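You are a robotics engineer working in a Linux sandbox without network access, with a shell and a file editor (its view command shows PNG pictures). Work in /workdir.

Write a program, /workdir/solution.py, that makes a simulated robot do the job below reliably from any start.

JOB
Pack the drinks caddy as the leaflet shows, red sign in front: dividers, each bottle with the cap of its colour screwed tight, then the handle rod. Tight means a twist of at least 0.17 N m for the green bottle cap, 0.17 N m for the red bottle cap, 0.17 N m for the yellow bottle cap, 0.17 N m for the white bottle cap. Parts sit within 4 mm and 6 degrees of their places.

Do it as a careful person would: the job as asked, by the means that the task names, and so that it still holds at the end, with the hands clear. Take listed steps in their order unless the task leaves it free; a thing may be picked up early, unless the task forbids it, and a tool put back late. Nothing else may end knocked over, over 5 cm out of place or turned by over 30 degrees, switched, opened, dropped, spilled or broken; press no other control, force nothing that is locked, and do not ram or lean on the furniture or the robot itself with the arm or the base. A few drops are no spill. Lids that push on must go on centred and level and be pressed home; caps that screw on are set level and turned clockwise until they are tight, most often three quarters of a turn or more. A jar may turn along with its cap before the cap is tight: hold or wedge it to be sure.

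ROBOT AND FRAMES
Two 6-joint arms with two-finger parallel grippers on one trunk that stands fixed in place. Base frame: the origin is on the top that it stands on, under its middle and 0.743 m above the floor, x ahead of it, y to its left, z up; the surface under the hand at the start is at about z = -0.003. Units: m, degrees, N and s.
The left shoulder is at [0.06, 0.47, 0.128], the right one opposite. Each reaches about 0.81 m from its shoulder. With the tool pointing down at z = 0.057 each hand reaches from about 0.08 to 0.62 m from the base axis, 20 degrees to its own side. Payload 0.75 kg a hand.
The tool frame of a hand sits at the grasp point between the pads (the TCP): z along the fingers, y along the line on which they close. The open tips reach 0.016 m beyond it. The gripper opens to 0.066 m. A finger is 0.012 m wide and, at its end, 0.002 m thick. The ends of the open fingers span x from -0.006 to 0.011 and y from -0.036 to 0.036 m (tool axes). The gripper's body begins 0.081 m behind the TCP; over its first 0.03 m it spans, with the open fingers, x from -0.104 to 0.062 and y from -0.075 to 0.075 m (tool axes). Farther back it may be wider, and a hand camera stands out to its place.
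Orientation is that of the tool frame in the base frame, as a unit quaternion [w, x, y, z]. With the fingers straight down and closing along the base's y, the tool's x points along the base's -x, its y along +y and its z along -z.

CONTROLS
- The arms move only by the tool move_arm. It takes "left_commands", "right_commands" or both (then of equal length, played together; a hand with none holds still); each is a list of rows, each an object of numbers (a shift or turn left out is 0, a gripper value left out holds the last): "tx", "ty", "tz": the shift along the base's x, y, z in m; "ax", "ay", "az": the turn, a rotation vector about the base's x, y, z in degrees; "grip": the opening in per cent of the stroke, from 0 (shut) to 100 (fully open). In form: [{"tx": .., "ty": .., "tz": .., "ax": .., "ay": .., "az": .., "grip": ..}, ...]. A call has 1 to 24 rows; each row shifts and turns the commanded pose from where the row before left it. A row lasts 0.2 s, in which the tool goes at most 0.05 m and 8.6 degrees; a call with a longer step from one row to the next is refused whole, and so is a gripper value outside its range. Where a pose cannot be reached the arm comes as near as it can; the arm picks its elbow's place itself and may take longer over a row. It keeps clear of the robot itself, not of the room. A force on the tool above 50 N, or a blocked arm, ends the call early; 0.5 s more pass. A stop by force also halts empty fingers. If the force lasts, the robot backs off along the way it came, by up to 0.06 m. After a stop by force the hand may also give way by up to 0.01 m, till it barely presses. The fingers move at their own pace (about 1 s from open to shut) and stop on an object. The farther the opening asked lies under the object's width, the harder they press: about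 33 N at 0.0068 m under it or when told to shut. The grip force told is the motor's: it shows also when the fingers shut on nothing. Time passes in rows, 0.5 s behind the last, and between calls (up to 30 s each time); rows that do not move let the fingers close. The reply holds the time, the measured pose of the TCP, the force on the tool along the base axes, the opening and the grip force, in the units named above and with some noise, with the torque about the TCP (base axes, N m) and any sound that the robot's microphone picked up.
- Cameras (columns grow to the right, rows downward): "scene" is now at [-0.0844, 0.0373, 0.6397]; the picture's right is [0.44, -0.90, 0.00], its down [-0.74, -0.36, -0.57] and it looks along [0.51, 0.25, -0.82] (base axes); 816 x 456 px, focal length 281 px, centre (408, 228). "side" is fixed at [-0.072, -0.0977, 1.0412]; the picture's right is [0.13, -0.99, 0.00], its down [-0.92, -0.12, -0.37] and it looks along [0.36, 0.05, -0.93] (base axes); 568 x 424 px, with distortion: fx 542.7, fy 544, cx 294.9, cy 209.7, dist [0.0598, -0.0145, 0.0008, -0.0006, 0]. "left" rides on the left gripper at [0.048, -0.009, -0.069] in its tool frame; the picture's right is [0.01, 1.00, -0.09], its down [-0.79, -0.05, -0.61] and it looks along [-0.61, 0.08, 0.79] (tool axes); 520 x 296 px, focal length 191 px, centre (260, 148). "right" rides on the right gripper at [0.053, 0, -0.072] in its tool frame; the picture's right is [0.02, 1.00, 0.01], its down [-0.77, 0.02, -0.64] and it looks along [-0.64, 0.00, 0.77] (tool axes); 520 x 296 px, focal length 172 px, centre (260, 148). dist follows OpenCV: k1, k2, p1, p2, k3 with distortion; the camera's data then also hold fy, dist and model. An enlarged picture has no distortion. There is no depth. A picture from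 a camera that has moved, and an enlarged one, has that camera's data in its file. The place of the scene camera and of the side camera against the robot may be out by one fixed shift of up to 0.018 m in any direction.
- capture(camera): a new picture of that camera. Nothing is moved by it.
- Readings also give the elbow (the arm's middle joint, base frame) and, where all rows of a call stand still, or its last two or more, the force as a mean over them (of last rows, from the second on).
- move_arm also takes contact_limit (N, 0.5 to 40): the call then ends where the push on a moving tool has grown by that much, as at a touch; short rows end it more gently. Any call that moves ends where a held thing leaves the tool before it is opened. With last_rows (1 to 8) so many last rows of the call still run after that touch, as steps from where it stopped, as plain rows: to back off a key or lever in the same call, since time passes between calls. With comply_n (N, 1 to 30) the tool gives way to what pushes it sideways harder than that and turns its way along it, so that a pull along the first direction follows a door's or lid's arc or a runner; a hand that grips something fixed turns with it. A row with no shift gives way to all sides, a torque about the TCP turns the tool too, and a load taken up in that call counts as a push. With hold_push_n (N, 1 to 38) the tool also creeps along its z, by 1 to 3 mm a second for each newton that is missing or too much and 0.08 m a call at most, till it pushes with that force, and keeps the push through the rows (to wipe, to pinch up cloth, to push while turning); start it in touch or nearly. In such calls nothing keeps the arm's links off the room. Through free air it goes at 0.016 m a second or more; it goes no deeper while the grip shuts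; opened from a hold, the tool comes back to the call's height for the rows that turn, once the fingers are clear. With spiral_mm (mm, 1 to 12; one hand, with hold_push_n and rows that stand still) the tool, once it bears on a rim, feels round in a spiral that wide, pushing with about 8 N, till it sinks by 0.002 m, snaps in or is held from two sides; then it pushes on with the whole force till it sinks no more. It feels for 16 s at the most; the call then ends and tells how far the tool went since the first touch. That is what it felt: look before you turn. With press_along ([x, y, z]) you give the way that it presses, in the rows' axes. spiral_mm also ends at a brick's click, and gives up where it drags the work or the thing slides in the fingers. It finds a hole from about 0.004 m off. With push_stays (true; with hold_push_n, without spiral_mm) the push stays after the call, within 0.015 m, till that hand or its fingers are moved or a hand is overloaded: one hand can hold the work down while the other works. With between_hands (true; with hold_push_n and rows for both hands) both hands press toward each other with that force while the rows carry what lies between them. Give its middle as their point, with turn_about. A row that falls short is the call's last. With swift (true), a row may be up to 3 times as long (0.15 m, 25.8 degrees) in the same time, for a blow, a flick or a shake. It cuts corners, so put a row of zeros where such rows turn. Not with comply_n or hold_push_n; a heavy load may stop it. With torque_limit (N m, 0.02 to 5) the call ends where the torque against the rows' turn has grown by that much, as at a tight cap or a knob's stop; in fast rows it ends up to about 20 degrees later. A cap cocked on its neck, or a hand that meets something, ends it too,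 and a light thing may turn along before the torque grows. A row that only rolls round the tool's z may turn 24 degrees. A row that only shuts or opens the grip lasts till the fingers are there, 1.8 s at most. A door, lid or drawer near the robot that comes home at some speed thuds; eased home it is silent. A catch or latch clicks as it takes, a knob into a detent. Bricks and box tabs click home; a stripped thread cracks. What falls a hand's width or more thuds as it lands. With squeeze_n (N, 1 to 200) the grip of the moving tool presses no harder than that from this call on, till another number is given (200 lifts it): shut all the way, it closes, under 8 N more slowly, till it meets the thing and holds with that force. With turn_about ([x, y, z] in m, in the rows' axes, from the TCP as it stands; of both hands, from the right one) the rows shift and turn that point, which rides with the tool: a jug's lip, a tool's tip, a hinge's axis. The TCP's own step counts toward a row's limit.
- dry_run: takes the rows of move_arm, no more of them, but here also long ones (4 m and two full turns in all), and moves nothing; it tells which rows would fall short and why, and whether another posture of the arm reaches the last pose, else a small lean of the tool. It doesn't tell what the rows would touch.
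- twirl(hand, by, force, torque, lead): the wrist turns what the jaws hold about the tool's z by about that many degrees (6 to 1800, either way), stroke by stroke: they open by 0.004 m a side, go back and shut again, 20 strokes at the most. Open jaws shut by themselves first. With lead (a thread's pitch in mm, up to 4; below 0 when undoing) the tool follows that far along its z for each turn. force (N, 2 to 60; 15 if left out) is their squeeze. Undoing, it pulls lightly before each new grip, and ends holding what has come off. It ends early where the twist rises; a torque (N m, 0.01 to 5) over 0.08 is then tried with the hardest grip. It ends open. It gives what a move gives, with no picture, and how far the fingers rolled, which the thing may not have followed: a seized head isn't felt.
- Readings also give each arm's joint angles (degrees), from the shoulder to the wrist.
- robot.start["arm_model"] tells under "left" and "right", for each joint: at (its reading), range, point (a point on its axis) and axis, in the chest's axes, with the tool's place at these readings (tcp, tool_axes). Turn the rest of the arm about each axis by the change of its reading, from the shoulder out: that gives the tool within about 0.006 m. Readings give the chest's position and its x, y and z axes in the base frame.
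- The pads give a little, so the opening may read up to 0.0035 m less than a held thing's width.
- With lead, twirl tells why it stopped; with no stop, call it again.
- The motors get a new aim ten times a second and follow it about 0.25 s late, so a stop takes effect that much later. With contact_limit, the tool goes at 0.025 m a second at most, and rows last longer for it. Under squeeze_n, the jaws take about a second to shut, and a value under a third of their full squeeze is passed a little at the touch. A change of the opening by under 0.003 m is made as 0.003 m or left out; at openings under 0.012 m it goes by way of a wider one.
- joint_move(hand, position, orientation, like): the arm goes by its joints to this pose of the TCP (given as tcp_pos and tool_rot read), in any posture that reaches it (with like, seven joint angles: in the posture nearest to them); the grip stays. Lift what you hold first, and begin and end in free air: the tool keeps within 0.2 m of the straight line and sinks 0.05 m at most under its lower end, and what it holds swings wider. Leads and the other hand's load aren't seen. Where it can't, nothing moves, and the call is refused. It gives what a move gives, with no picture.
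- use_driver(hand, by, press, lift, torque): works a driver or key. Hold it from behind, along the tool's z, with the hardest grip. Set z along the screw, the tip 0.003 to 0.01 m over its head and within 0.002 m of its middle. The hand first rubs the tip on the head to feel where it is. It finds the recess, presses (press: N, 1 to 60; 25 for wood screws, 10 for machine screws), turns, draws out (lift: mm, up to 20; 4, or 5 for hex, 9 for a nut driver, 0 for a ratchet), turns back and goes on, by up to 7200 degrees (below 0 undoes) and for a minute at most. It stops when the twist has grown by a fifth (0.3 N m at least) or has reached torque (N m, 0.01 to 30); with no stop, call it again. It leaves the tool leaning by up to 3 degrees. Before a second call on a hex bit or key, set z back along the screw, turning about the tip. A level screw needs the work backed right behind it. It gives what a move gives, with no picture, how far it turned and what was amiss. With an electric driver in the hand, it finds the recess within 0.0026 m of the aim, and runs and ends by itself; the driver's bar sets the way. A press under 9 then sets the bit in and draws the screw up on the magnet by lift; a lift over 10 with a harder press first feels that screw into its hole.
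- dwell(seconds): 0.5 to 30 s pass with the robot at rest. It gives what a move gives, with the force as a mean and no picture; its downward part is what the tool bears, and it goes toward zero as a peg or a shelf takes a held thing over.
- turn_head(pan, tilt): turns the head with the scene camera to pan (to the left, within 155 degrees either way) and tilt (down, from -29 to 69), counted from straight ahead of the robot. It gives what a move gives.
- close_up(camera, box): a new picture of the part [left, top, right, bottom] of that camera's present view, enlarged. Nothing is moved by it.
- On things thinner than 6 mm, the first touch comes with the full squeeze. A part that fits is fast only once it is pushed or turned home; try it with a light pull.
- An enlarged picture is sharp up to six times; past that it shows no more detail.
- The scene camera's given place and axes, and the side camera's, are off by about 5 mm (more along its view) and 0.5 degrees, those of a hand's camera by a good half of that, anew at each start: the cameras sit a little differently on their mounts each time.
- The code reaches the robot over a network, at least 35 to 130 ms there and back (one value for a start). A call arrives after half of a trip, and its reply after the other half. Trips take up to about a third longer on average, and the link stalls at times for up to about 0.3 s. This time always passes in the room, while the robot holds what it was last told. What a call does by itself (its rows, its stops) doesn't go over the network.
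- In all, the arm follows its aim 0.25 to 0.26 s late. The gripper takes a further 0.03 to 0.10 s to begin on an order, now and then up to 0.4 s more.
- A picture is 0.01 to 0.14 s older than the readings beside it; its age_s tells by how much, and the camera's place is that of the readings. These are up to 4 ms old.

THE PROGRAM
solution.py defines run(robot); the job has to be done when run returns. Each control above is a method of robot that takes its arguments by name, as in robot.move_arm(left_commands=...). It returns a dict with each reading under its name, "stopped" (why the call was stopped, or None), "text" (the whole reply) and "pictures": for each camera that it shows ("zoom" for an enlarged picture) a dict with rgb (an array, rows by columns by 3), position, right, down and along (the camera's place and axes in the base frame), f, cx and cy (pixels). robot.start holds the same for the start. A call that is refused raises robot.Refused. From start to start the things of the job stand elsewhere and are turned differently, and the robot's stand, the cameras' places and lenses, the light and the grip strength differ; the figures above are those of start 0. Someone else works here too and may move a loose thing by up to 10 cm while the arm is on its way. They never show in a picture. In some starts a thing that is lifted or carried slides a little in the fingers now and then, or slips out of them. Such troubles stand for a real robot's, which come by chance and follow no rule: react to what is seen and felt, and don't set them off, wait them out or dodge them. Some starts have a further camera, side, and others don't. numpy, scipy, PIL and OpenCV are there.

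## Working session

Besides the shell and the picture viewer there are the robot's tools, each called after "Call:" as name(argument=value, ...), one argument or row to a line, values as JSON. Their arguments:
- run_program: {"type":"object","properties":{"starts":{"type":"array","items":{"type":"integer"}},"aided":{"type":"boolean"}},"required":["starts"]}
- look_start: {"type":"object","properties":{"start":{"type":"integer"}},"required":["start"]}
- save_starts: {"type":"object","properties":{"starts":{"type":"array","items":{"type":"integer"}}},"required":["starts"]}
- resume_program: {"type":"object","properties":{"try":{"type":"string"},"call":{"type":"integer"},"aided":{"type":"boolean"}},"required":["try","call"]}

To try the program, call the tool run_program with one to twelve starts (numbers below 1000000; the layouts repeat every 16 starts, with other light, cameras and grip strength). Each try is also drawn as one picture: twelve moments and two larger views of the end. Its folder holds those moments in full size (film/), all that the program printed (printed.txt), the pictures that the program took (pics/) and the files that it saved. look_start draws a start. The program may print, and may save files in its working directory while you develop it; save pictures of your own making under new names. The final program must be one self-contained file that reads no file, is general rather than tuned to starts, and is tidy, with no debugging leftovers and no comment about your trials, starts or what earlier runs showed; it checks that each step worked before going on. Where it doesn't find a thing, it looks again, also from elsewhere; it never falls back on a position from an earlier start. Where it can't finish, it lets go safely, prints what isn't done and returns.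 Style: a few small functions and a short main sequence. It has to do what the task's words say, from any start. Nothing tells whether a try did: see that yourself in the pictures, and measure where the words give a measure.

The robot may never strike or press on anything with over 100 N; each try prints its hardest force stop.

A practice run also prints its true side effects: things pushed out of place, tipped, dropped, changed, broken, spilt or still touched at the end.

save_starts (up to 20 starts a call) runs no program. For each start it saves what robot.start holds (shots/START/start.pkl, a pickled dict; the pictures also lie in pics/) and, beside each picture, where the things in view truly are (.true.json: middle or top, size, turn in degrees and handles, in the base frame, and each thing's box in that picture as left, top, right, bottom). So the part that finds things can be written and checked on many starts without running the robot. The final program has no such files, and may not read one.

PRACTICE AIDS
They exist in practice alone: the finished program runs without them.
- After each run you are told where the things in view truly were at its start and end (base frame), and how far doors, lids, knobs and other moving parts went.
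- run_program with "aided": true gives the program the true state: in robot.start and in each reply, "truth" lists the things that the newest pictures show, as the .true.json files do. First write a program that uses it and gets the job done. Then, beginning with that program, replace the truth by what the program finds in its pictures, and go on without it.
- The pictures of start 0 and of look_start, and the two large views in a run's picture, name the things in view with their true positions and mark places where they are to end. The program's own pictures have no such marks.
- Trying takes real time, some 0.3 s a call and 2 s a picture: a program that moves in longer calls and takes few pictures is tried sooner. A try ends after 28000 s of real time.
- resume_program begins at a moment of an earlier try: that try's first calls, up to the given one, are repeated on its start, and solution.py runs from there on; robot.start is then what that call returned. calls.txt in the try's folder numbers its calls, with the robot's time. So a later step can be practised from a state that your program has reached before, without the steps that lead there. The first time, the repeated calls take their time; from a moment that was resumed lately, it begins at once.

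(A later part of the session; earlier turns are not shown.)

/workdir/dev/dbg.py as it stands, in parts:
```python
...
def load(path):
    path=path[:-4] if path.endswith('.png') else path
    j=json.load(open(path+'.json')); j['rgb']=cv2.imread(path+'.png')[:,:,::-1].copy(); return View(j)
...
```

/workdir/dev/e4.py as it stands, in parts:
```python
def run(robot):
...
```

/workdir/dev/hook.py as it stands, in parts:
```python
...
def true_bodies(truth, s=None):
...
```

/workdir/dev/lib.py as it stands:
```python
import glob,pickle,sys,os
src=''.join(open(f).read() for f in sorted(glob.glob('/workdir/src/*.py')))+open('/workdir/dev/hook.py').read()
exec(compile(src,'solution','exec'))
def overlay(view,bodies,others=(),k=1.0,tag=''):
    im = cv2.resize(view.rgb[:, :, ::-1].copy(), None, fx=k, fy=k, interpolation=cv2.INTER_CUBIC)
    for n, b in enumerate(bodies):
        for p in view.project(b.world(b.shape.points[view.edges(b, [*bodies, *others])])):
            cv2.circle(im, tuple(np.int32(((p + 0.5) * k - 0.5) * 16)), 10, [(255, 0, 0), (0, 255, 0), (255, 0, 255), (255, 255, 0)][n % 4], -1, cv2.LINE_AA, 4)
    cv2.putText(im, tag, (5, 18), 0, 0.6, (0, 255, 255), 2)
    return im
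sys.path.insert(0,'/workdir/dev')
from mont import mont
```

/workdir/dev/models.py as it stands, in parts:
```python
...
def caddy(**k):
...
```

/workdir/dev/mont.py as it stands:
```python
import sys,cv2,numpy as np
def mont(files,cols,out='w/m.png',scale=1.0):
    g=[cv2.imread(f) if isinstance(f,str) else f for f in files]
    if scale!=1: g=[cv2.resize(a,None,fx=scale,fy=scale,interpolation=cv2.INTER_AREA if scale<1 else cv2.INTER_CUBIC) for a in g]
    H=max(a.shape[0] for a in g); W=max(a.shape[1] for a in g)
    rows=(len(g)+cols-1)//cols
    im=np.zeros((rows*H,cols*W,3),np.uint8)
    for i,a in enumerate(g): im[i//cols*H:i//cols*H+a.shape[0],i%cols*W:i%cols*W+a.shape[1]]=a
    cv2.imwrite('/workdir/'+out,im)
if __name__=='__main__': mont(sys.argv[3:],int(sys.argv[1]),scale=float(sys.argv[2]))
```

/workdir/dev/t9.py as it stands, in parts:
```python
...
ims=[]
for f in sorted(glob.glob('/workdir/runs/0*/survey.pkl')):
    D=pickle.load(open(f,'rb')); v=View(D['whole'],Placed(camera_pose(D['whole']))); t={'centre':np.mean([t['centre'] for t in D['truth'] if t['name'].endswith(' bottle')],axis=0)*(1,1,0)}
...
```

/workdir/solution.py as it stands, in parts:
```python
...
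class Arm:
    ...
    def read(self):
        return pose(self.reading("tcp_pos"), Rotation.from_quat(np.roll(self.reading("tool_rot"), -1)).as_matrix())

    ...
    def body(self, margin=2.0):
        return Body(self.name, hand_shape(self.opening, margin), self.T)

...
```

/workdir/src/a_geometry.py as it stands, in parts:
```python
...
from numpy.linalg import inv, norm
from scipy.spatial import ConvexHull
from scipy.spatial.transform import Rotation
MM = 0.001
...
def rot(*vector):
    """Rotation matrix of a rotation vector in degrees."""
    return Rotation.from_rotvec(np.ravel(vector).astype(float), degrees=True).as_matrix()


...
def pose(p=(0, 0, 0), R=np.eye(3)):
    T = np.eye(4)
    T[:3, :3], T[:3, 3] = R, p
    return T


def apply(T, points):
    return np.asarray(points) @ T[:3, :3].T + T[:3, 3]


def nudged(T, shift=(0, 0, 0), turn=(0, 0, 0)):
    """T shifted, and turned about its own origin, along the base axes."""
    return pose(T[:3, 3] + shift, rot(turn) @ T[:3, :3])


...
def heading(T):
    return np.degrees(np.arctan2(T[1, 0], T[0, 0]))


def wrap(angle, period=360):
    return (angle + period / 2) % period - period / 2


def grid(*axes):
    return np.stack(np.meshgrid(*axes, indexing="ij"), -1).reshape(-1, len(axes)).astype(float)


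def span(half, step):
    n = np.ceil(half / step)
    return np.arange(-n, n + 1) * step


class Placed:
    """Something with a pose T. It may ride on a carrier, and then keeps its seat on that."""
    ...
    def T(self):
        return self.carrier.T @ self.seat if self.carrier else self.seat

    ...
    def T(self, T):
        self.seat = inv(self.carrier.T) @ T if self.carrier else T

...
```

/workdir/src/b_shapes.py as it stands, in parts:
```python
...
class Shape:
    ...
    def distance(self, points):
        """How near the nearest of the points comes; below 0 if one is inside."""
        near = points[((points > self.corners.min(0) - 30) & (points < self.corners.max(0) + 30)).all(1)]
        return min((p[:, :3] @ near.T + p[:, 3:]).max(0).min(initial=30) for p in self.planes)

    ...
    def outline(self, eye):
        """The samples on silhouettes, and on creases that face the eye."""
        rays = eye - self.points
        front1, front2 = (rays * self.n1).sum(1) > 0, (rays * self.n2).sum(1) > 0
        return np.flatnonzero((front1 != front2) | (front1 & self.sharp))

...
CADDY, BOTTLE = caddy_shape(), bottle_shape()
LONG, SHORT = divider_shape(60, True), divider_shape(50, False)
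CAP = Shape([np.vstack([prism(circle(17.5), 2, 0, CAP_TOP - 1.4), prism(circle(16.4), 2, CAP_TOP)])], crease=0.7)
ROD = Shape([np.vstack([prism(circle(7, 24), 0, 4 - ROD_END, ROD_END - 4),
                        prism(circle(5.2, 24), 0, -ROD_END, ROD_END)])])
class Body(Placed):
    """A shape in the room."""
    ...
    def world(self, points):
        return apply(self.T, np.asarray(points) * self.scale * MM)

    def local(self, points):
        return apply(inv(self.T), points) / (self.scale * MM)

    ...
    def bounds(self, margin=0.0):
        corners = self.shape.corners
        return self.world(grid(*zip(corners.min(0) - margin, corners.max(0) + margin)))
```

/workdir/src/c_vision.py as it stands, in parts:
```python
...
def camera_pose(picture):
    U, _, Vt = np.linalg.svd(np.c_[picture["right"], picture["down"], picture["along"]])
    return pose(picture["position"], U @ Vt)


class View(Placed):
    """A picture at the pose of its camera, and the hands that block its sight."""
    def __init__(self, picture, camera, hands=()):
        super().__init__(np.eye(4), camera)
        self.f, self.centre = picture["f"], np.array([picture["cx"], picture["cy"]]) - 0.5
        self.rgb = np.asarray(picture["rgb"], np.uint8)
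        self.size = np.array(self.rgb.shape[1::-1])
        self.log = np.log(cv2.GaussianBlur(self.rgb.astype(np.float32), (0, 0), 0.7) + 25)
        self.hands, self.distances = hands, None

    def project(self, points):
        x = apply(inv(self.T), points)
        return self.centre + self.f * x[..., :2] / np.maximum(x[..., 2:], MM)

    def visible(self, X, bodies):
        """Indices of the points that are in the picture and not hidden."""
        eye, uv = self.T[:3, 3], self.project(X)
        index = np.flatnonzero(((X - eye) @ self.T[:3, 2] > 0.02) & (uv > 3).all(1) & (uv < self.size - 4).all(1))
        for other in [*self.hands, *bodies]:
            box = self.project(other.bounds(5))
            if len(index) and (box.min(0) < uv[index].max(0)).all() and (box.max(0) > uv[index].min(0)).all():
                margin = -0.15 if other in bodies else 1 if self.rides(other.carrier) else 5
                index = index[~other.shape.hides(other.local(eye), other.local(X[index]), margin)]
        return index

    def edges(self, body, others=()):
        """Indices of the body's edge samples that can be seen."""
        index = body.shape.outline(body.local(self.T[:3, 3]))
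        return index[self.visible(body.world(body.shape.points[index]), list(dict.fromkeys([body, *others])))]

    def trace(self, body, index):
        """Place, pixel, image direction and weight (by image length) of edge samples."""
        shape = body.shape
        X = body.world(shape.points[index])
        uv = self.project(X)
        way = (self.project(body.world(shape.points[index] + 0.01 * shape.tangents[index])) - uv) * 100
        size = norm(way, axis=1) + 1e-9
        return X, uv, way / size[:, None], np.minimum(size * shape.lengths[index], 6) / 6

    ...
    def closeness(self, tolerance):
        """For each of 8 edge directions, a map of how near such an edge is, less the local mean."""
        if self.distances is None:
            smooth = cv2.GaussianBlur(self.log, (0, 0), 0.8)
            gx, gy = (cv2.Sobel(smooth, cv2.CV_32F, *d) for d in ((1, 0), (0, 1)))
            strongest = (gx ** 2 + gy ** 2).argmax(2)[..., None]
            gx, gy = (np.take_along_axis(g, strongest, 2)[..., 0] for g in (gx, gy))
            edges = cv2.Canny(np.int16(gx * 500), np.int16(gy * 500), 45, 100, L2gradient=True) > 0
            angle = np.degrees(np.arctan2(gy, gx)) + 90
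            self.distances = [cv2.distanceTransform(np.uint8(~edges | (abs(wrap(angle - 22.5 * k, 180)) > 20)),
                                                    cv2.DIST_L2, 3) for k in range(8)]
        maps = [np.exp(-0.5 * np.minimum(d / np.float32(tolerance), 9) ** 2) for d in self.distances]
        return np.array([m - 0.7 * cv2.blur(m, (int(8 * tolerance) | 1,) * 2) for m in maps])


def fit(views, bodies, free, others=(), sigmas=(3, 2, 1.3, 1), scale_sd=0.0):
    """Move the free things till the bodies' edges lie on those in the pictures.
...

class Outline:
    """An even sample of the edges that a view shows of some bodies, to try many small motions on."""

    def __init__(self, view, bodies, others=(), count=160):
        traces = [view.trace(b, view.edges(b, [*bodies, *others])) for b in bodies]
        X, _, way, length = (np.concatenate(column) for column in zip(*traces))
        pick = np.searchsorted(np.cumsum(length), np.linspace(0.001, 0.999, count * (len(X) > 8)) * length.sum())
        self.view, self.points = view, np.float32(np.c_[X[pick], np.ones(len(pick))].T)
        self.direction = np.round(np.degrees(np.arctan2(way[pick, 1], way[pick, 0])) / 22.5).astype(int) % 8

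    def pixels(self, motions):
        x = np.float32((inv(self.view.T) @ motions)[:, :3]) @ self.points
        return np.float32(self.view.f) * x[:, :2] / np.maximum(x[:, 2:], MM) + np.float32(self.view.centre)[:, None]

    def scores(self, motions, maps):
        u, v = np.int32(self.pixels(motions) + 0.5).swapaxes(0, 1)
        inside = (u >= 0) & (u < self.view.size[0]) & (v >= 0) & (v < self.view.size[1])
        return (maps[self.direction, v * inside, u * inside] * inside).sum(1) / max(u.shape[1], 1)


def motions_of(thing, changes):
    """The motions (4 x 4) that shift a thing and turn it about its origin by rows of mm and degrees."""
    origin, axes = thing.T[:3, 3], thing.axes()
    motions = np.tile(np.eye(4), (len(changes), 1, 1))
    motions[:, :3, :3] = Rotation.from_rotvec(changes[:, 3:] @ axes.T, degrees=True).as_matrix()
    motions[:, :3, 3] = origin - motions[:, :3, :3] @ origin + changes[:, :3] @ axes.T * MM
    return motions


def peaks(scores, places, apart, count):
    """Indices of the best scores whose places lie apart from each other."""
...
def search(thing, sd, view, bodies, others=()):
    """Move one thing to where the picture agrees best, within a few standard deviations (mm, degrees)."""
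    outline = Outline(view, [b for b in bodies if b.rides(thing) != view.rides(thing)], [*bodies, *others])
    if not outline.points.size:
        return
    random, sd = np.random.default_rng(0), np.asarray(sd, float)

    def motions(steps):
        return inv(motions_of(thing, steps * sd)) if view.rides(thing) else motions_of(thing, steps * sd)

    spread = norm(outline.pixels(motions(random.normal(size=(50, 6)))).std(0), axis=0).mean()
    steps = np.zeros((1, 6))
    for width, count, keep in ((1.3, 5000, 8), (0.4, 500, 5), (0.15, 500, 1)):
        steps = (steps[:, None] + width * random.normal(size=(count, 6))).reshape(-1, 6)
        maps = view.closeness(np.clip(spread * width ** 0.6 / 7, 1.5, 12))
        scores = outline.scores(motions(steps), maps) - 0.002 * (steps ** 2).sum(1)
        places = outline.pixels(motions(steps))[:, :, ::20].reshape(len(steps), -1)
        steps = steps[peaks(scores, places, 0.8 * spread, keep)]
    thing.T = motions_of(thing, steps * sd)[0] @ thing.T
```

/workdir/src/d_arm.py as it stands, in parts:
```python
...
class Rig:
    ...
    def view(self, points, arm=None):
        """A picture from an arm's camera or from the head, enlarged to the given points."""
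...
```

View /workdir/w/m.png

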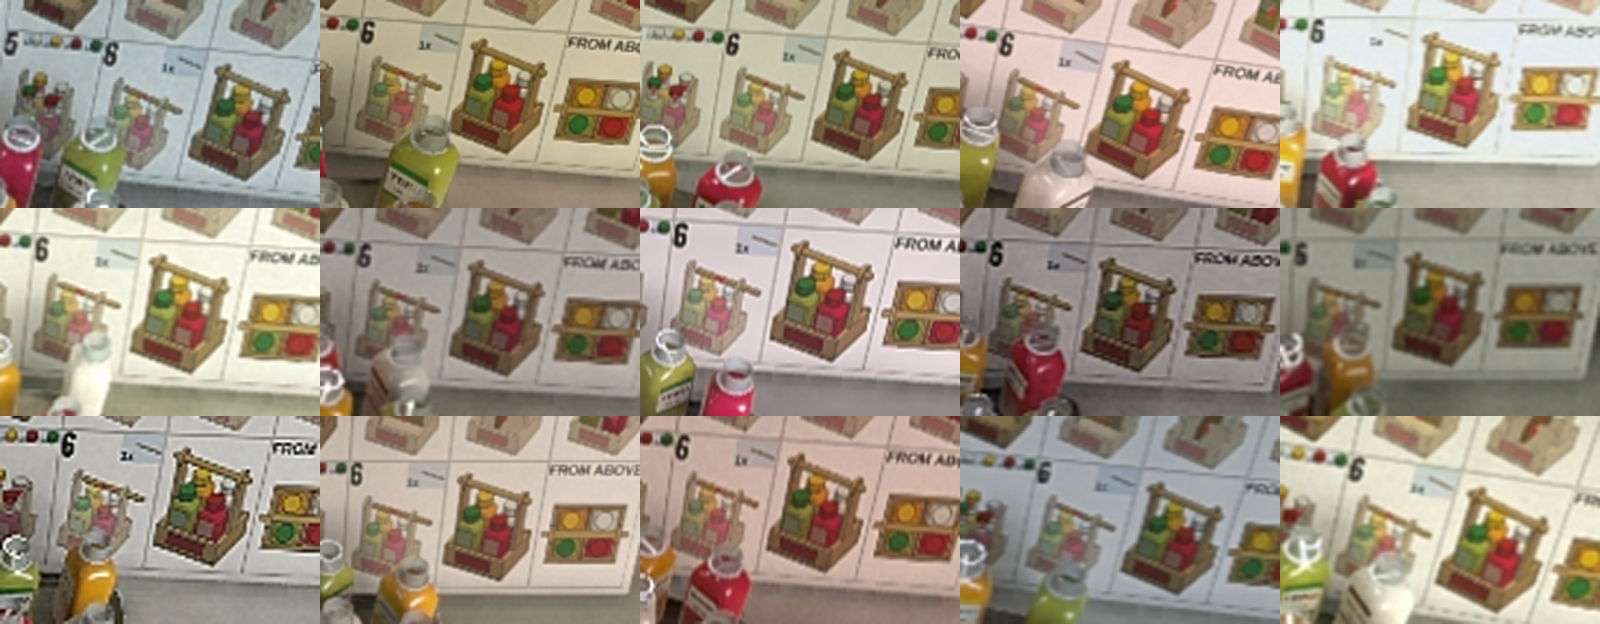

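```bash
cd /workdir && python3 - <<'E'
s=open('src/c_vision.py').read()
s=s.replace('''    def trace(self, body, index):''','''    def tint(self, X, bodies):
        """Log red/green and green/blue of the more colourful half of the points, against the picture's grey."""
        u, v = np.int32(self.project(X[self.visible(X, bodies)]) + 0.5).T
        tints = -np.diff(self.log[v, u] - np.median(self.log[::4, ::4], axis=(0, 1)), axis=1)
        strength = norm(tints, axis=1)
        return np.median(tints[strength >= np.median(strength)], axis=0) if len(u) else np.zeros(2)

    def trace(self, body, index):''')
s+='''def proposals(view, body, zone, others):
    """Upright poses, anywhere in the zone (x and y ranges), at which the picture has edges like the body's."""
    maps, tile, height = view.closeness(3.0), 0.16, body.T[2, 3]
    offsets = grid(*[np.arange(-tile / 2, tile / 2, 5 * MM)] * 2, (0,))
    motions = np.tile(np.eye(4), (len(offsets), 1, 1))
    motions[:, :3, 3] = offsets
    rows = []
    for middle in grid(*(np.arange(low + tile / 2, high + tile / 4, tile) for low, high in zone), (height,)):
        for yaw in np.arange(0, 180, body.shape.yaw_step):
            body.T = pose(middle, rot(0, 0, yaw))
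            scores = Outline(view, [body], count=100).scores(motions, maps)
            rows += [(scores[k], *(middle + offsets[k]), yaw) for k in peaks(scores, offsets, 0.025, 5)]
    rows = np.array([row for row in rows if all(b.shape.distance(b.local([row[1:4]])) > 8 for b in others)])
    return [pose(rows[k, 1:4], rot(0, 0, rows[k, 4])) for k in peaks(rows[:, 0], rows[:, 1:4], 0.012, 8)]


'''
open('src/c_vision.py','w').write(s)
E
cat > dev/t8.py <<'E'
from lib import *
rows={}
for f in sorted(glob.glob('/workdir/runs/0*/survey.pkl')):
    D=pickle.load(open(f,'rb')); B=true_bodies(D['truth']); head=Placed(camera_pose(D['zone'])); T0=head.T
    v=View(D['zone'],head); bs=list(B.values()); sd=[7]*3+[0.7]*3
    search(head,sd,v,bs); sh=fit([v],bs,{head:sd,**{b:[0.7,0.7,0.5,0.1,0.1,0.7] for b in bs}})
    pickle.dump(head.T,open(f[:-4]+'_head.pkl','wb'))
    for n,b in B.items(): rows.setdefault(n,[]).append(v.tint(b.world(b.shape.skin),bs))
    c=B['caddy']
    for e in (-1,1):
        X=c.world(grid(span(36,6),(e*57.3,),np.arange(15,42,4)))
        if len(v.visible(X,bs))>20: rows.setdefault(f'wall{e}',[]).append(v.tint(X,bs))
for n,r in rows.items(): r=np.array(r); print(n,len(r),r.mean(0),r.min(0),r.max(0))
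E
cd dev; python3 t8.py
```

```text
caddy 15 [0.14 0.23] [0.1  0.17] [0.19 0.3 ]
long divider 15 [0.13 0.21] [0.06 0.16] [0.19 0.25]
short divider 15 [0.24 0.27] [0.19 0.21] [0.32 0.35]
rod 15 [0.11 0.27] [0.06 0.21] [0.17 0.34]
green cap 15 [-0.48  0.43] [-0.59  0.35] [-0.4   0.49]
red cap 15 [0.83 0.  ] [ 0.64 -0.14] [0.94 0.1 ]
yellow cap 15 [0.13 0.88] [0.09 0.73] [0.18 1.14]
white cap 15 [-0.01 -0.05] [-0.06 -0.1 ] [0.06 0.04]
green bottle 15 [-0.04  0.35] [-0.08  0.23] [-0.   0.5]
red bottle 15 [ 0.54 -0.12] [ 0.38 -0.19] [ 0.75 -0.07]
yellow bottle 15 [0.21 0.42] [0.15 0.24] [0.25 0.72]
white bottle 15 [-0.   -0.02] [-0.06 -0.09] [0.13 0.03]
wall-1 12 [0.45 0.05] [ 0.2  -0.08] [0.59 0.17]
wall1 3 [0.11 0.2 ] [0.09 0.17] [0.13 0.23]
```

```bash
cd /workdir && python3 - <<'E'
s=open('src/c_vision.py').read()
i=s.index('def proposals')
s=s[:i]
open('src/c_vision.py','w').write(s)
s=open('src/a_geometry.py').read()
s=s.replace("from scipy.spatial import ConvexHull","from scipy.optimize import linear_sum_assignment\nfrom scipy.spatial import ConvexHull")
open('src/a_geometry.py','w').write(s)
E
cat > src/e_finding.py <<'E'
# ---------------------------------------------------------------- finding the parts

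ZONE = ((0.04, 0.6), (-0.27, 0.45))
TINTS = {"caddy": (0.14, 0.23), "long divider": (0.13, 0.21), "short divider": (0.24, 0.27), "rod": (0.11, 0.27),
         "green cap": (-0.48, 0.43), "red cap": (0.83, 0), "yellow cap": (0.13, 0.88), "white cap": (0, -0.04),
         "green bottle": (-0.04, 0.35), "red bottle": (0.54, -0.12), "yellow bottle": (0.21, 0.42),
         "white bottle": (0, -0.02)}
KINDS = {"caddy": CADDY, "bottle": BOTTLE, "cap": CAP, "long divider": LONG, "short divider": SHORT, "rod": ROD}
YAW_STEP = {BOTTLE: 15, CAP: 180}
REST_HEIGHT = {CADDY: 0, BOTTLE: 5 * MM, ROD: 25 * MM}


def freedom(body, slide, sink, turn):
    """Standard deviations of the pose of a body at rest: all stand upright but the rod."""
    tilt = min(turn, 3) if body.shape is ROD else 0.1
    return [slide, slide, sink, tilt, tilt, turn * (body.shape is not CAP)]


def colour_error(view, body, name, others):
    tint = view.tint(body.world(body.shape.skin), [body, *others])
    return norm(tint - np.outer(np.linspace(0.7, 1.5, 9), TINTS[name]), axis=1).min()


def proposals(view, like, height, others, count):
    """Upright bodies, anywhere in the zone, where the picture has edges like those of the given one."""
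    maps, tile, rows = view.closeness(3.0), 0.16, []
    offsets = grid(*[np.arange(-tile / 2, tile / 2, 5 * MM)] * 2, (0,))
    motions = np.tile(np.eye(4), (len(offsets), 1, 1))
    motions[:, :3, 3] = offsets
    for middle in grid(*(np.arange(low + tile / 2, high + tile / 3, tile) for low, high in ZONE), (height,)):
        for yaw in range(0, 180, YAW_STEP.get(like.shape, 5)):
            trial = Body("", like.shape, pose(middle, rot(0, 0, yaw)), like.scale)
            scores = Outline(view, [trial], count=100).scores(motions, maps)
            rows += [(scores[k], *(middle + offsets[k]), yaw) for k in peaks(scores, offsets, 0.025, 5)]
    rows = np.array(rows)
    found = [Body("", like.shape, pose(rows[k, 1:4], rot(0, 0, rows[k, 4])), like.scale)
             for k in peaks(rows[:, 0], rows[:, 1:] * (1, 1, 1, MM), 0.02, 3 * count)]
    return [body for body in found if not overlaps(body, others)][:count]


def overlaps(body, others):
    return any(other.shape.distance(other.local(body.world(body.shape.skin))) < -2.3 for other in others)


def merit(view, body, names, others):
    """How much a body at its pose looks like one of the named parts."""
    share = fit([view], [body], {body: freedom(body, 2, 1, 2)}, others, (1.5, 1))[body]
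    in_sight = len(view.edges(body, others)) / len(body.shape.outline(body.local(view.T[:3, 3])))
    return share * min(1, 2 * in_sight) - 0.7 * min(colour_error(view, body, name, others) for name in names)


def locate(view, wanted, others, table, sizes=(1,)):
    """Search the picture for parts of one shape and tell them by colour. Returns the poorest one's merit."""
    like, names, found = wanted[0], [body.name for body in wanted], {}
    height = table + REST_HEIGHT.get(like.shape, 8 * MM)
    trials = [Body("", like.shape, body.T, like.scale * size) for size in sizes
              for body in proposals(view, like, height, others, (8 + 3 * len(wanted)) // len(sizes))]
    for body in trials:
        search(body, freedom(body, 3, 2, 5), view, [body], others)
        fit([view], [body], {body: freedom(body, 3, 2, 4)}, others, scale_sd=0.03 * (len(sizes) > 1))
    for _ in wanted:
        merits = {b: merit(view, b, names, [*others, *found]) for b in trials if not overlaps(b, [*others, *found])}
        if not merits:
            return 0
        best = max(merits, key=merits.get)
        found[best] = merits[best]
        trials.remove(best)
    errors = [[colour_error(view, body, name, [*others, *found]) for body in found] for name in names]
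    for body, k in zip(wanted, linear_sum_assignment(errors)[1]):
        body.T, body.scale = list(found)[k].T, list(found)[k].scale
    locate.debug = (sorted(np.round(list(found.values()), 2)), sorted(np.round([v for b, v in merits.items() if norm(b.T[:3,3]-best.T[:3,3])>0.012]+[-1], 2))[-1])
    return min(found.values())


def face_sign(view, caddy, others):
    """Turn the caddy's frame so that its -y wall is the one with the red sign."""
    if caddy.local(view.T[:3, 3])[1] > 0:
        caddy.T = nudged(caddy.T, turn=(0, 0, 180))
    red_green, green_blue = view.tint(caddy.world(grid(span(36, 6), (-57.3,), range(15, 42, 4))), others)
    if red_green - green_blue < 0.08:
        caddy.T = nudged(caddy.T, turn=(0, 0, 180))


E
cat > dev/t10.py <<'E'
from lib import *
for f in sorted(glob.glob('/workdir/runs/0*/survey.pkl'))[int(sys.argv[1])::2]:
    D=pickle.load(open(f,'rb')); B=true_bodies(D['truth']); head=Placed(camera_pose(D['zone'])); Th=pickle.load(open(f[:-4]+'_head.pkl','rb'))
    v=View(D['zone'],head); t0=time.time(); known=[]; s=1; line=''
    for kind,shape in KINDS.items():
        w=[Body(n,shape,scale=s) for n in TINTS if n.endswith(kind)]
        m=locate(v,w,known,0.0,(0.94,1,1.06) if shape is CADDY else (1,)); known+=w; s=known[0].scale
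        if shape is CADDY: face_sign(v,w[0],known)
        line+=f' {kind[:5]} {m:.2f}/{locate.debug[1]:.2f}'
        for b in w:
            du=norm(v.project(b.T[:3,3])-v.project(apply(head.T@inv(Th),B[b.name].T[:3,3]))); dy=wrap(heading(b.T)-heading(B[b.name].T),360 if shape is CADDY else 180)*(shape is not CAP)
            if du>4 or abs(dy)>4: line+=f' !!{b.name} {du:.0f}px {dy:.0f}deg'
    print(f[23:25],f'{time.time()-t0:.0f}s {s/B["caddy"].scale:.3f}',line,flush=True)
    cv2.imwrite(f'/workdir/w/s{f[23:25]}.png',overlay(v,known))
E
cd dev; export OMP_NUM_THREADS=1 OPENBLAS_NUM_THREADS=1; (python3 t10.py 0 & python3 t10.py 1; wait)
```

```text
17 40s 0.876  caddy 0.10/-0.06 !!caddy 343px 178deg bottl 0.00/-0.06 !!green bottle 404px -56deg !!red bottle 379px -8deg !!yellow bottle 349px 63deg !!white bottle 336px 84deg cap 0.41/0.40 !!yellow cap 393px 0deg !!white cap 144px -0deg long  0.17/0.09 !!long divider 213px -62deg short 0.12/0.10 !!short divider 231px 1deg rod 0.47/0.38 !!rod 11px 2deg
16 43s 1.000  caddy 0.65/0.32 bottl 0.17/0.17 !!green bottle 12px -17deg !!red bottle 116px 20deg cap 0.64/0.62 long  0.72/0.45 short 0.32/0.26 !!short divider 204px -66deg rod 0.83/0.34
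18 42s 0.988  caddy 0.63/0.12 bottl 0.09/0.04 !!green bottle 69px 1deg !!red bottle 382px 63deg !!yellow bottle 352px 4deg !!white bottle 346px 51deg cap 0.64/0.57 long  0.26/0.20 !!long divider 249px -62deg short 0.64/-0.01 rod 0.54/0.54 !!rod 192px -47deg
19 46s 0.954  caddy 0.27/0.00 !!caddy 272px -78deg bottl 0.42/0.19 !!green bottle 3px -5deg !!red bottle 3px -85deg !!yellow bottle 2px 73deg !!white bottle 4px -13deg cap 0.45/0.44 long  0.26/0.15 !!long divider 170px -39deg short 0.13/0.11 !!short divider 204px 62deg rod 0.41/0.30 !!rod 199px -83deg
20 41s 1.003  caddy 0.06/0.06 !!caddy 409px 132deg bottl 0.37/0.34 !!red bottle 0px -5deg !!yellow bottle 12px -0deg cap 0.62/0.36 long  0.34/0.21 !!long divider 294px -72deg short 0.70/0.33 rod 0.85/0.70
21 41s 0.991  caddy 0.08/0.07 !!caddy 323px -96deg bottl 0.00/-0.02 !!green bottle 329px 2deg !!red bottle 347px -85deg !!yellow bottle 364px 63deg !!white bottle 42px 88deg cap 0.60/0.54 long  0.46/0.22 !!long divider 237px 8deg short 0.20/0.16 !!short divider 311px 26deg rod 0.82/0.44
22 38s 0.989  caddy 0.73/0.00 bottl 0.05/0.05 !!green bottle 359px -77deg !!red bottle 55px -82deg !!yellow bottle 128px 16deg !!white bottle 276px -41deg cap 0.63/0.53 long  0.21/0.16 !!long divider 363px -51deg short 0.18/0.15 !!short divider 205px -33deg rod 0.83/0.64
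23 40s 1.010  caddy 0.74/0.09 bottl 0.63/0.39 cap 0.65/0.56 long  0.49/0.24 !!long divider 281px 5deg short 0.36/0.30 !!short divider 328px -4deg rod 0.85/0.55
24 39s 0.999  caddy 0.66/0.07 bottl 0.10/0.07 !!green bottle 411px -73deg !!red bottle 236px 88deg !!yellow bottle 22px -14deg cap 0.62/0.58 long  0.50/0.35 !!long divider 250px 5deg short 0.23/0.20 !!short divider 327px 19deg rod 0.37/0.32 !!rod 159px 65deg
25 37s 1.000  caddy 0.70/0.15 bottl 0.15/0.12 !!red bottle 317px -1deg !!yellow bottle 394px 15deg !!white bottle 206px 8deg cap 0.58/0.56 long  0.06/0.06 !!long divider 179px 20deg short 0.73/0.33 !!short divider 309px -76deg rod 0.52/0.37 !!rod 269px 7deg
26 36s 1.026  caddy 0.03/0.01 !!caddy 383px -6deg bottl 0.10/0.01 !!green bottle 91px 81deg !!yellow bottle 54px 85deg !!white bottle 208px 79deg cap 0.63/0.52 long  0.33/0.19 !!long divider 259px 4deg short 0.39/0.33 !!short divider 247px -0deg rod 0.84/0.69
28 37s 0.996  caddy 0.13/0.09 !!caddy 492px -136deg bottl 0.27/0.23 !!yellow bottle 155px 65deg cap 0.63/0.59 !!red cap 211px -0deg long  0.55/0.52 !!long divider 234px 1deg short 0.48/0.48 !!short divider 112px -38deg rod 0.81/0.50
29 38s 1.024  caddy 0.69/0.69 bottl 0.02/-1.00 !!green bottle 63px -19deg !!red bottle 1px -10deg !!yellow bottle 314px 52deg !!white bottle 355px 51deg cap 0.68/0.46 long  0.62/0.34 short 0.47/0.26 !!short divider 229px 7deg rod 0.37/0.19 !!rod 221px -57deg
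30 36s 0.982  caddy 0.07/0.01 !!caddy 399px -150deg bottl 0.19/0.14 !!green bottle 2px 5deg !!red bottle 251px -34deg !!yellow bottle 1px -39deg !!white bottle 2px 5deg cap 0.61/0.57 !!red cap 199px 0deg long  0.59/0.33 short 0.59/0.33 rod 0.81/0.54
31 39s 0.969  caddy 0.34/0.31 !!caddy 311px 158deg bottl 0.38/0.22 !!green bottle 3px -67deg !!yellow bottle 106px -27deg !!white bottle 3px 78deg cap 0.50/0.42 long  0.38/0.35 !!long divider 340px -0deg short 0.27/0.21 !!short divider 287px 51deg rod 0.76/0.45
```

```bash
cd /workdir && python3 - <<'E'
s=open('src/c_vision.py').read()
s=s.replace('''    def visible(self, X, bodies):
        """Indices of the points that are in the picture and not hidden."""
        eye, uv = self.T[:3, 3], self.project(X)
        index = np.flatnonzero(((X - eye) @ self.T[:3, 2] > 0.02) & (uv > 3).all(1) & (uv < self.size - 4).all(1))
''','''    def contains(self, X):
        uv = self.project(X)
        return (apply(inv(self.T), X)[:, 2] > 0.02) & (uv > 3).all(1) & (uv < self.size - 4).all(1)

    def visible(self, X, bodies):
        """Indices of the points that are in the picture and not hidden."""
        eye, uv, index = self.T[:3, 3], self.project(X), np.flatnonzero(self.contains(X))
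''')
open('src/c_vision.py','w').write(s)
s=open('src/e_finding.py').read()
s=s.replace("count=100).scores(motions, maps)","count=100).scores(motions, maps) * view.contains(trial.bounds()).mean()")
open('src/e_finding.py','w').write(s)
E
cd dev; cat > t11.py <<'E'
from lib import *
import cProfile,pstats
f='/workdir/runs/009_start17/survey.pkl'
D=pickle.load(open(f,'rb')); B=true_bodies(D['truth']); head=Placed(pickle.load(open(f[:-4]+'_head.pkl','rb')))
v=View(D['zone'],head); maps=v.closeness(3.0)
for n in ('caddy','red bottle','long divider','short divider','white cap'):
    b=B[n]; print(n,b.T[:3,3],heading(b.T),Outline(v,[b],count=100).scores(np.eye(4)[None],maps))
    for p in proposals(v,b,b.T[2,3],[],6): print('   ',p.T[:3,3],round(heading(p.T)),Outline(v,[p],count=100).scores(np.eye(4)[None],maps))
cProfile.run("locate(v,[B['long divider']],[],0)",'/tmp/p'); pstats.Stats('/tmp/p').sort_stats('tottime').print_stats(8)
cv2.imwrite('/workdir/w/m.png',np.uint8(np.min(v.distances,axis=0)<0.5)*255)
E
python3 t11.py 2>&1 | grep -v '^$'
```

```text
caddy [ 0.21 -0.07 -0.01] -76.0 [0.51]
    [ 0.21 -0.06 -0.01] 105 [0.49]
    [ 0.29 -0.06 -0.01] 85 [0.16]
    [ 0.34 -0.07 -0.01] 85 [0.22]
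    [ 0.21 -0.06 -0.01] 0 [0.19]
    [ 0.22 -0.05 -0.01] 90 [0.22]
    [ 0.33 -0.07 -0.01] 0 [0.19]
red bottle [ 0.43 -0.02  0.  ] 8.0 [0.48]
    [ 0.37 -0.04  0.  ] 105 [0.46]
    [ 0.45 -0.13  0.  ] 135 [0.44]
    [ 0.37 -0.04  0.  ] 30 [0.44]
    [ 0.37 -0.11  0.  ] 120 [0.43]
    [ 0.45 -0.13  0.  ] 60 [0.44]
    [ 0.45 -0.13  0.  ] 30 [0.41]
long divider [0.26 0.25 0.01] -46.99999999999999 [0.54]
    [0.26 0.25 0.01] 135 [0.5]
    [0.2  0.05 0.01] 0 [0.3]
    [ 0.47 -0.1   0.01] 170 [0.37]
    [0.23 0.05 0.01] 0 [0.25]
    [ 0.44 -0.1   0.01] 170 [0.36]
    [ 0.42 -0.09  0.01] 170 [0.32]
short divider [0.27 0.17 0.01] -178.0 [0.52]
    [0.19 0.05 0.01] 0 [0.32]
    [ 0.47 -0.1   0.01] 170 [0.33]
    [ 0.5  -0.11  0.01] 165 [0.38]
    [0.23 0.05 0.01] 0 [0.22]
    [0.32 0.06 0.01] 5 [0.48]
    [0.26 0.05 0.01] 5 [0.47]
white cap [0.37 0.1  0.01] -162.0 [0.68]
    [0.25 0.11 0.01] 0 [0.67]
    [0.38 0.1  0.01] 0 [0.67]
    [0.31 0.11 0.01] 0 [0.6]
    [0.19 0.11 0.01] 0 [0.58]
    [ 0.46 -0.05  0.01] 0 [0.47]
    [ 0.56 -0.16  0.01] 0 [0.46]
Mon Jan  4 04:31:09 2027    /tmp/p
         656092 function calls (646843 primitive calls) in 4.095 seconds
   Ordered by: internal time
   List reduced from 208 to 8 due to restriction <8>
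   ncalls  tottime  percall  cumtime  percall filename:lineno(function)
      753    1.250    0.002    1.959    0.003 solution:409(scores)
      797    0.780    0.001    0.798    0.001 solution:405(pixels)
    29935    0.302    0.000    0.302    0.000 {method 'reduce' of 'numpy.ufunc' objects}
       34    0.221    0.007    0.445    0.013 solution:343(closeness)
      272    0.172    0.001    0.172    0.001 {blur}
      809    0.090    0.000    0.178    0.000 solution:159(hides)
      754    0.082    0.000    0.217    0.000 solution:424(peaks)
    12983    0.079    0.000    0.081    0.000 solution:35(apply)
```

```bash
cd /workdir && python3 - <<'E'
s=open('src/c_vision.py').read()
i=s.index('    def tint('); j=s.index('    def trace(')
s=s[:i]+'''    def tints(self):
        """Log red/green and green/blue of each pixel, against the picture's grey."""
        return -np.diff(self.log - np.median(self.log[::4, ::4], axis=(0, 1)), axis=2)

    def tint(self, X, bodies):
        """The tint of the more colourful half of the points in sight."""
        u, v = np.int32(self.project(X[self.visible(X, bodies)]) + 0.5).T
        tints = self.tints()[v, u]
        strength = norm(tints, axis=1)
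        return np.median(tints[strength >= np.median(strength)], axis=0) if len(u) else np.zeros(2)

'''+s[j:]
i=s.index('class Outline'); j=s.index('def motions_of')
s=s[:i]+'''class Outline:
    """A sample of the edges that a view shows of some bodies, to try many small motions on."""

    def __init__(self, view, bodies, others=(), count=160):
        traces = [view.trace(b, view.edges(b, [*bodies, *others])) for b in bodies]
        X, _, way, length = (np.concatenate(column) for column in zip(*traces))
        direction = np.round(np.degrees(np.arctan2(way[:, 1], way[:, 0])) / 22.5).astype(int) % 8
        weight = length / np.sqrt(np.bincount(direction, length)[direction] + 3)
        pick = np.searchsorted(np.cumsum(weight), np.linspace(0.001, 0.999, count * (len(X) > 8)) * weight.sum())
        self.view, self.points, self.direction = view, X[pick], direction[pick]

    def scores(self, motions, maps):
        return self.view.sample(maps, self.direction, self.points, motions)


'''+s[j:]
s=s.replace('''    def contains(self, X):''','''    def pixels(self, points, motions):
        """Columns and rows of the points after each of many motions (4 x 4)."""
        x = np.float32((inv(self.T) @ motions)[:, :3]) @ np.float32(np.c_[points, np.ones(len(points))].T)
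        return np.float32(self.f) * x[:, :2] / np.maximum(x[:, 2:], MM) + np.float32(self.centre)[:, None]

    def sample(self, maps, layers, points, motions):
        """For each motion, the mean over the points of what their layers of the maps hold."""
        u, v = np.int32(self.pixels(points, motions) + 0.5).swapaxes(0, 1)
        inside = (u >= 0) & (u < self.size[0]) & (v >= 0) & (v < self.size[1])
        return (maps[layers, v * inside, u * inside] * inside).sum(1) / max(len(points), 1)

    def contains(self, X):''')
s=s.replace("norm(outline.pixels(motions(random.normal(size=(50, 6)))).std(0)","norm(view.pixels(outline.points, motions(random.normal(size=(50, 6)))).std(0)")
s=s.replace("outline.pixels(motions(steps))[:, :, ::20].reshape","view.pixels(outline.points[::20], motions(steps)).reshape")
s=s.replace("self.hands, self.distances = hands, None","self.hands, self.distances, self.maps = hands, None, {}")
s=s.replace('''        maps = [np.exp(-0.5 * np.minimum(d / np.float32(tolerance), 9) ** 2) for d in self.distances]
        return np.array([m - 0.7 * cv2.blur(m, (int(8 * tolerance) | 1,) * 2) for m in maps])
''','''        if tolerance not in self.maps:
            maps = [np.exp(-0.5 * np.minimum(d / tolerance, 9) ** 2) for d in self.distances]
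            self.maps[tolerance] = np.array([m - 0.7 * cv2.blur(m, (8 * tolerance + 1,) * 2) for m in maps])
        return self.maps[tolerance]
''')
s=s.replace("view.closeness(np.clip(spread * width ** 0.6 / 7, 1.5, 12))","view.closeness(int(np.clip(spread * width ** 0.6 / 7, 2, 12)))")
open('src/c_vision.py','w').write(s)

s=open('src/e_finding.py').read()
i=s.index('def colour_error'); j=s.index('def overlaps')
s=s[:i]+'''def tint_error(tints, name):
    """How far tints are from a part's own, which may look paler or deeper."""
    own = np.array(TINTS[name])
    return norm(tints - np.clip(tints @ own / (own @ own), 0.7, 1.6)[..., None] * own, axis=-1)


def colour_error(view, body, name, others):
    return tint_error(view.tint(body.world(body.shape.skin), [body, *others]), name)


def proposals(view, wanted, height, others, count):
    """Upright bodies, anywhere in the zone, where the picture has the edges and colours of the wanted parts."""
    shape, scale, tile, rows = wanted[0].shape, wanted[0].scale, 0.14, []
    colour = np.exp(-0.5 * (np.min([tint_error(view.tints(), b.name) for b in wanted], axis=0) / 0.07) ** 2)
    skin = shape.skin[np.linspace(0, len(shape.skin) - 1, 40).astype(int)]
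    offsets = grid(*[np.arange(-tile / 2, tile / 2, 5 * MM)] * 2, (0, ))
    motions = motions_of(Placed(np.eye(4)), np.c_[offsets / MM, 0 * offsets])
    for middle in grid(*(np.arange(low + tile / 2, high + tile / 3, tile) for low, high in ZONE), (height,)):
        for yaw in range(0, 180, YAW_STEP.get(shape, 5)):
            trial = Body("", shape, pose(middle, rot(0, 0, yaw)), scale)
            coloured = view.sample(colour[None], 0, trial.world(skin), motions)
            near = np.flatnonzero(coloured > 0.15)
            if len(near):
                scores = Outline(view, [trial], count=100).scores(motions[near], view.closeness(3))
                scores = scores * view.contains(trial.bounds()).mean() + 0.3 * np.minimum(coloured[near], 0.6)
                rows += [(scores[k], *(middle + offsets[near[k]]), yaw) for k in peaks(scores, offsets[near], 0.025, 5)]
    rows, found = np.reshape(rows, (-1, 5)), []
    for place in rows[peaks(rows[:, 0], rows[:, 1:4], 0.02, 4 * count), 1:4]:
        here = rows[norm(rows[:, 1:4] - place, axis=1) < 0.012]
        turns = np.c_[np.cos(np.radians(2 * here[:, 4])), np.sin(np.radians(2 * here[:, 4]))]
        found.append([Body("", shape, pose(row[1:4], rot(0, 0, row[4])), scale)
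                      for row in here[peaks(here[:, 0], turns, 0.9, 4 if shape is BOTTLE else 1)]])
    return sum([bodies for bodies in found if not overlaps(bodies[0], others, 6)][:count], [])


'''+s[j:]
s=s.replace('''def overlaps(body, others):
    return any(other.shape.distance(other.local(body.world(body.shape.skin))) < -2.3 for other in others)''','''def overlaps(body, others, depth=2.3):
    return any(other.shape.distance(other.local(body.world(body.shape.skin))) < -depth for other in others)''')
s=s.replace("proposals(view, like, height, others, (8 + 3 * len(wanted)) // len(sizes))]","bodies]").replace('''    trials = [Body("", like.shape, body.T, like.scale * size) for size in sizes
              for body in bodies]''','''    trials = [Body("", like.shape, body.T, like.scale * size)
              for body in proposals(view, wanted, height, others, 6 // len(sizes) + len(wanted)) for size in sizes]''')
open('src/e_finding.py','w').write(s)
E
cd dev; export OMP_NUM_THREADS=1 OPENBLAS_NUM_THREADS=1; (python3 t10.py 0 & python3 t10.py 1; wait)
```

```text
16 26s 0.999  caddy 0.65/0.65 bottl 0.33/0.30 !!green bottle 1px 75deg !!red bottle 62px 4deg cap 0.65/0.43 long  0.73/-1.00 short 0.60/0.19 rod 0.84/0.69
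17 28s 1.004  caddy 0.75/0.34 bottl 0.62/0.35 !!green bottle 1px 71deg cap 0.66/0.64 !!white cap 145px -0deg long  0.68/0.41 short 0.60/-1.00 rod 0.80/0.49
18 28s 0.990  caddy 0.64/0.25 bottl 0.65/0.57 !!red bottle 75px 24deg cap 0.67/0.65 !!red cap 92px 0deg !!white cap 213px 0deg long  0.66/0.35 short 0.63/0.32 rod 0.74/0.59
19 30s 0.993  caddy 0.60/0.22 bottl 0.48/0.30 !!red bottle 1px 7deg !!yellow bottle 1px 56deg !!white bottle 2px -79deg cap 0.59/0.45 long  0.59/0.48 short 0.59/0.22 rod 0.83/0.65
20 25s 1.007  caddy 0.65/0.27 bottl 0.34/0.29 !!red bottle 1px -6deg !!yellow bottle 257px -78deg cap 0.46/0.36 !!green cap 40px 0deg !!white cap 247px -0deg long  0.58/0.37 short 0.70/0.30 rod 0.85/0.66
21 27s 1.010  caddy 0.65/0.28 !!caddy 0px 180deg bottl 0.58/0.33 !!red bottle 1px -11deg !!yellow bottle 0px -61deg cap 0.61/0.60 long  0.65/-0.12 short 0.61/-1.00 rod 0.83/0.57
22 24s 0.989  caddy 0.73/0.26 bottl 0.53/0.27 !!red bottle 1px 71deg !!white bottle 1px 4deg cap 0.62/0.23 long  0.71/0.50 short 0.53/-0.08 rod 0.84/0.63
23 23s 1.007  caddy 0.74/0.74 bottl 0.64/0.30 cap 0.65/0.59 long  0.63/0.42 short 0.58/0.54 rod 0.85/0.68
24 23s 1.003  caddy 0.66/0.27 bottl 0.66/0.38 cap 0.63/0.36 long  0.67/0.58 short 0.64/0.29 rod 0.81/0.45
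25 23s 0.998  caddy 0.70/0.30 bottl 0.49/0.33 !!red bottle 0px -78deg !!yellow bottle 12px 59deg cap 0.63/0.56 !!red cap 41px 0deg !!white cap 224px 0deg long  0.66/0.65 short 0.73/0.64 !!short divider 309px -77deg rod 0.78/0.60
26 22s 1.009  caddy 0.78/0.31 bottl 0.60/0.38 cap 0.63/0.38 long  0.68/-1.00 short 0.75/-1.00 rod 0.85/0.61
28 22s 1.002  caddy 0.65/0.25 bottl 0.62/0.45 !!red bottle 0px -6deg cap 0.63/0.60 !!red cap 211px -0deg long  0.56/0.52 short 0.68/0.37 rod 0.83/0.65
29 22s 1.008  caddy 0.69/0.69 bottl 0.27/0.26 !!green bottle 49px -74deg !!red bottle 0px 7deg !!yellow bottle 82px 60deg cap 0.66/0.54 long  0.60/0.13 short 0.54/0.19 rod 0.83/0.63
30 26s 0.994  caddy 0.59/0.28 bottl 0.57/0.55 !!yellow bottle 1px -70deg !!white bottle 51px 89deg cap 0.64/0.58 !!red cap 199px 0deg long  0.62/0.28 short 0.60/0.29 rod 0.81/0.55
31 24s 1.018  caddy 0.72/0.71 bottl 0.56/0.31 !!green bottle 1px -58deg cap 0.63/0.40 long  0.64/0.39 short 0.72/0.37 rod 0.83/0.63
```

```bash
cd /workdir && python3 dev/mont.py 2 1 w/s17.png w/s18.png w/s20.png w/s25.png w/s28.png w/s29.png
```

```text
(no output)
```

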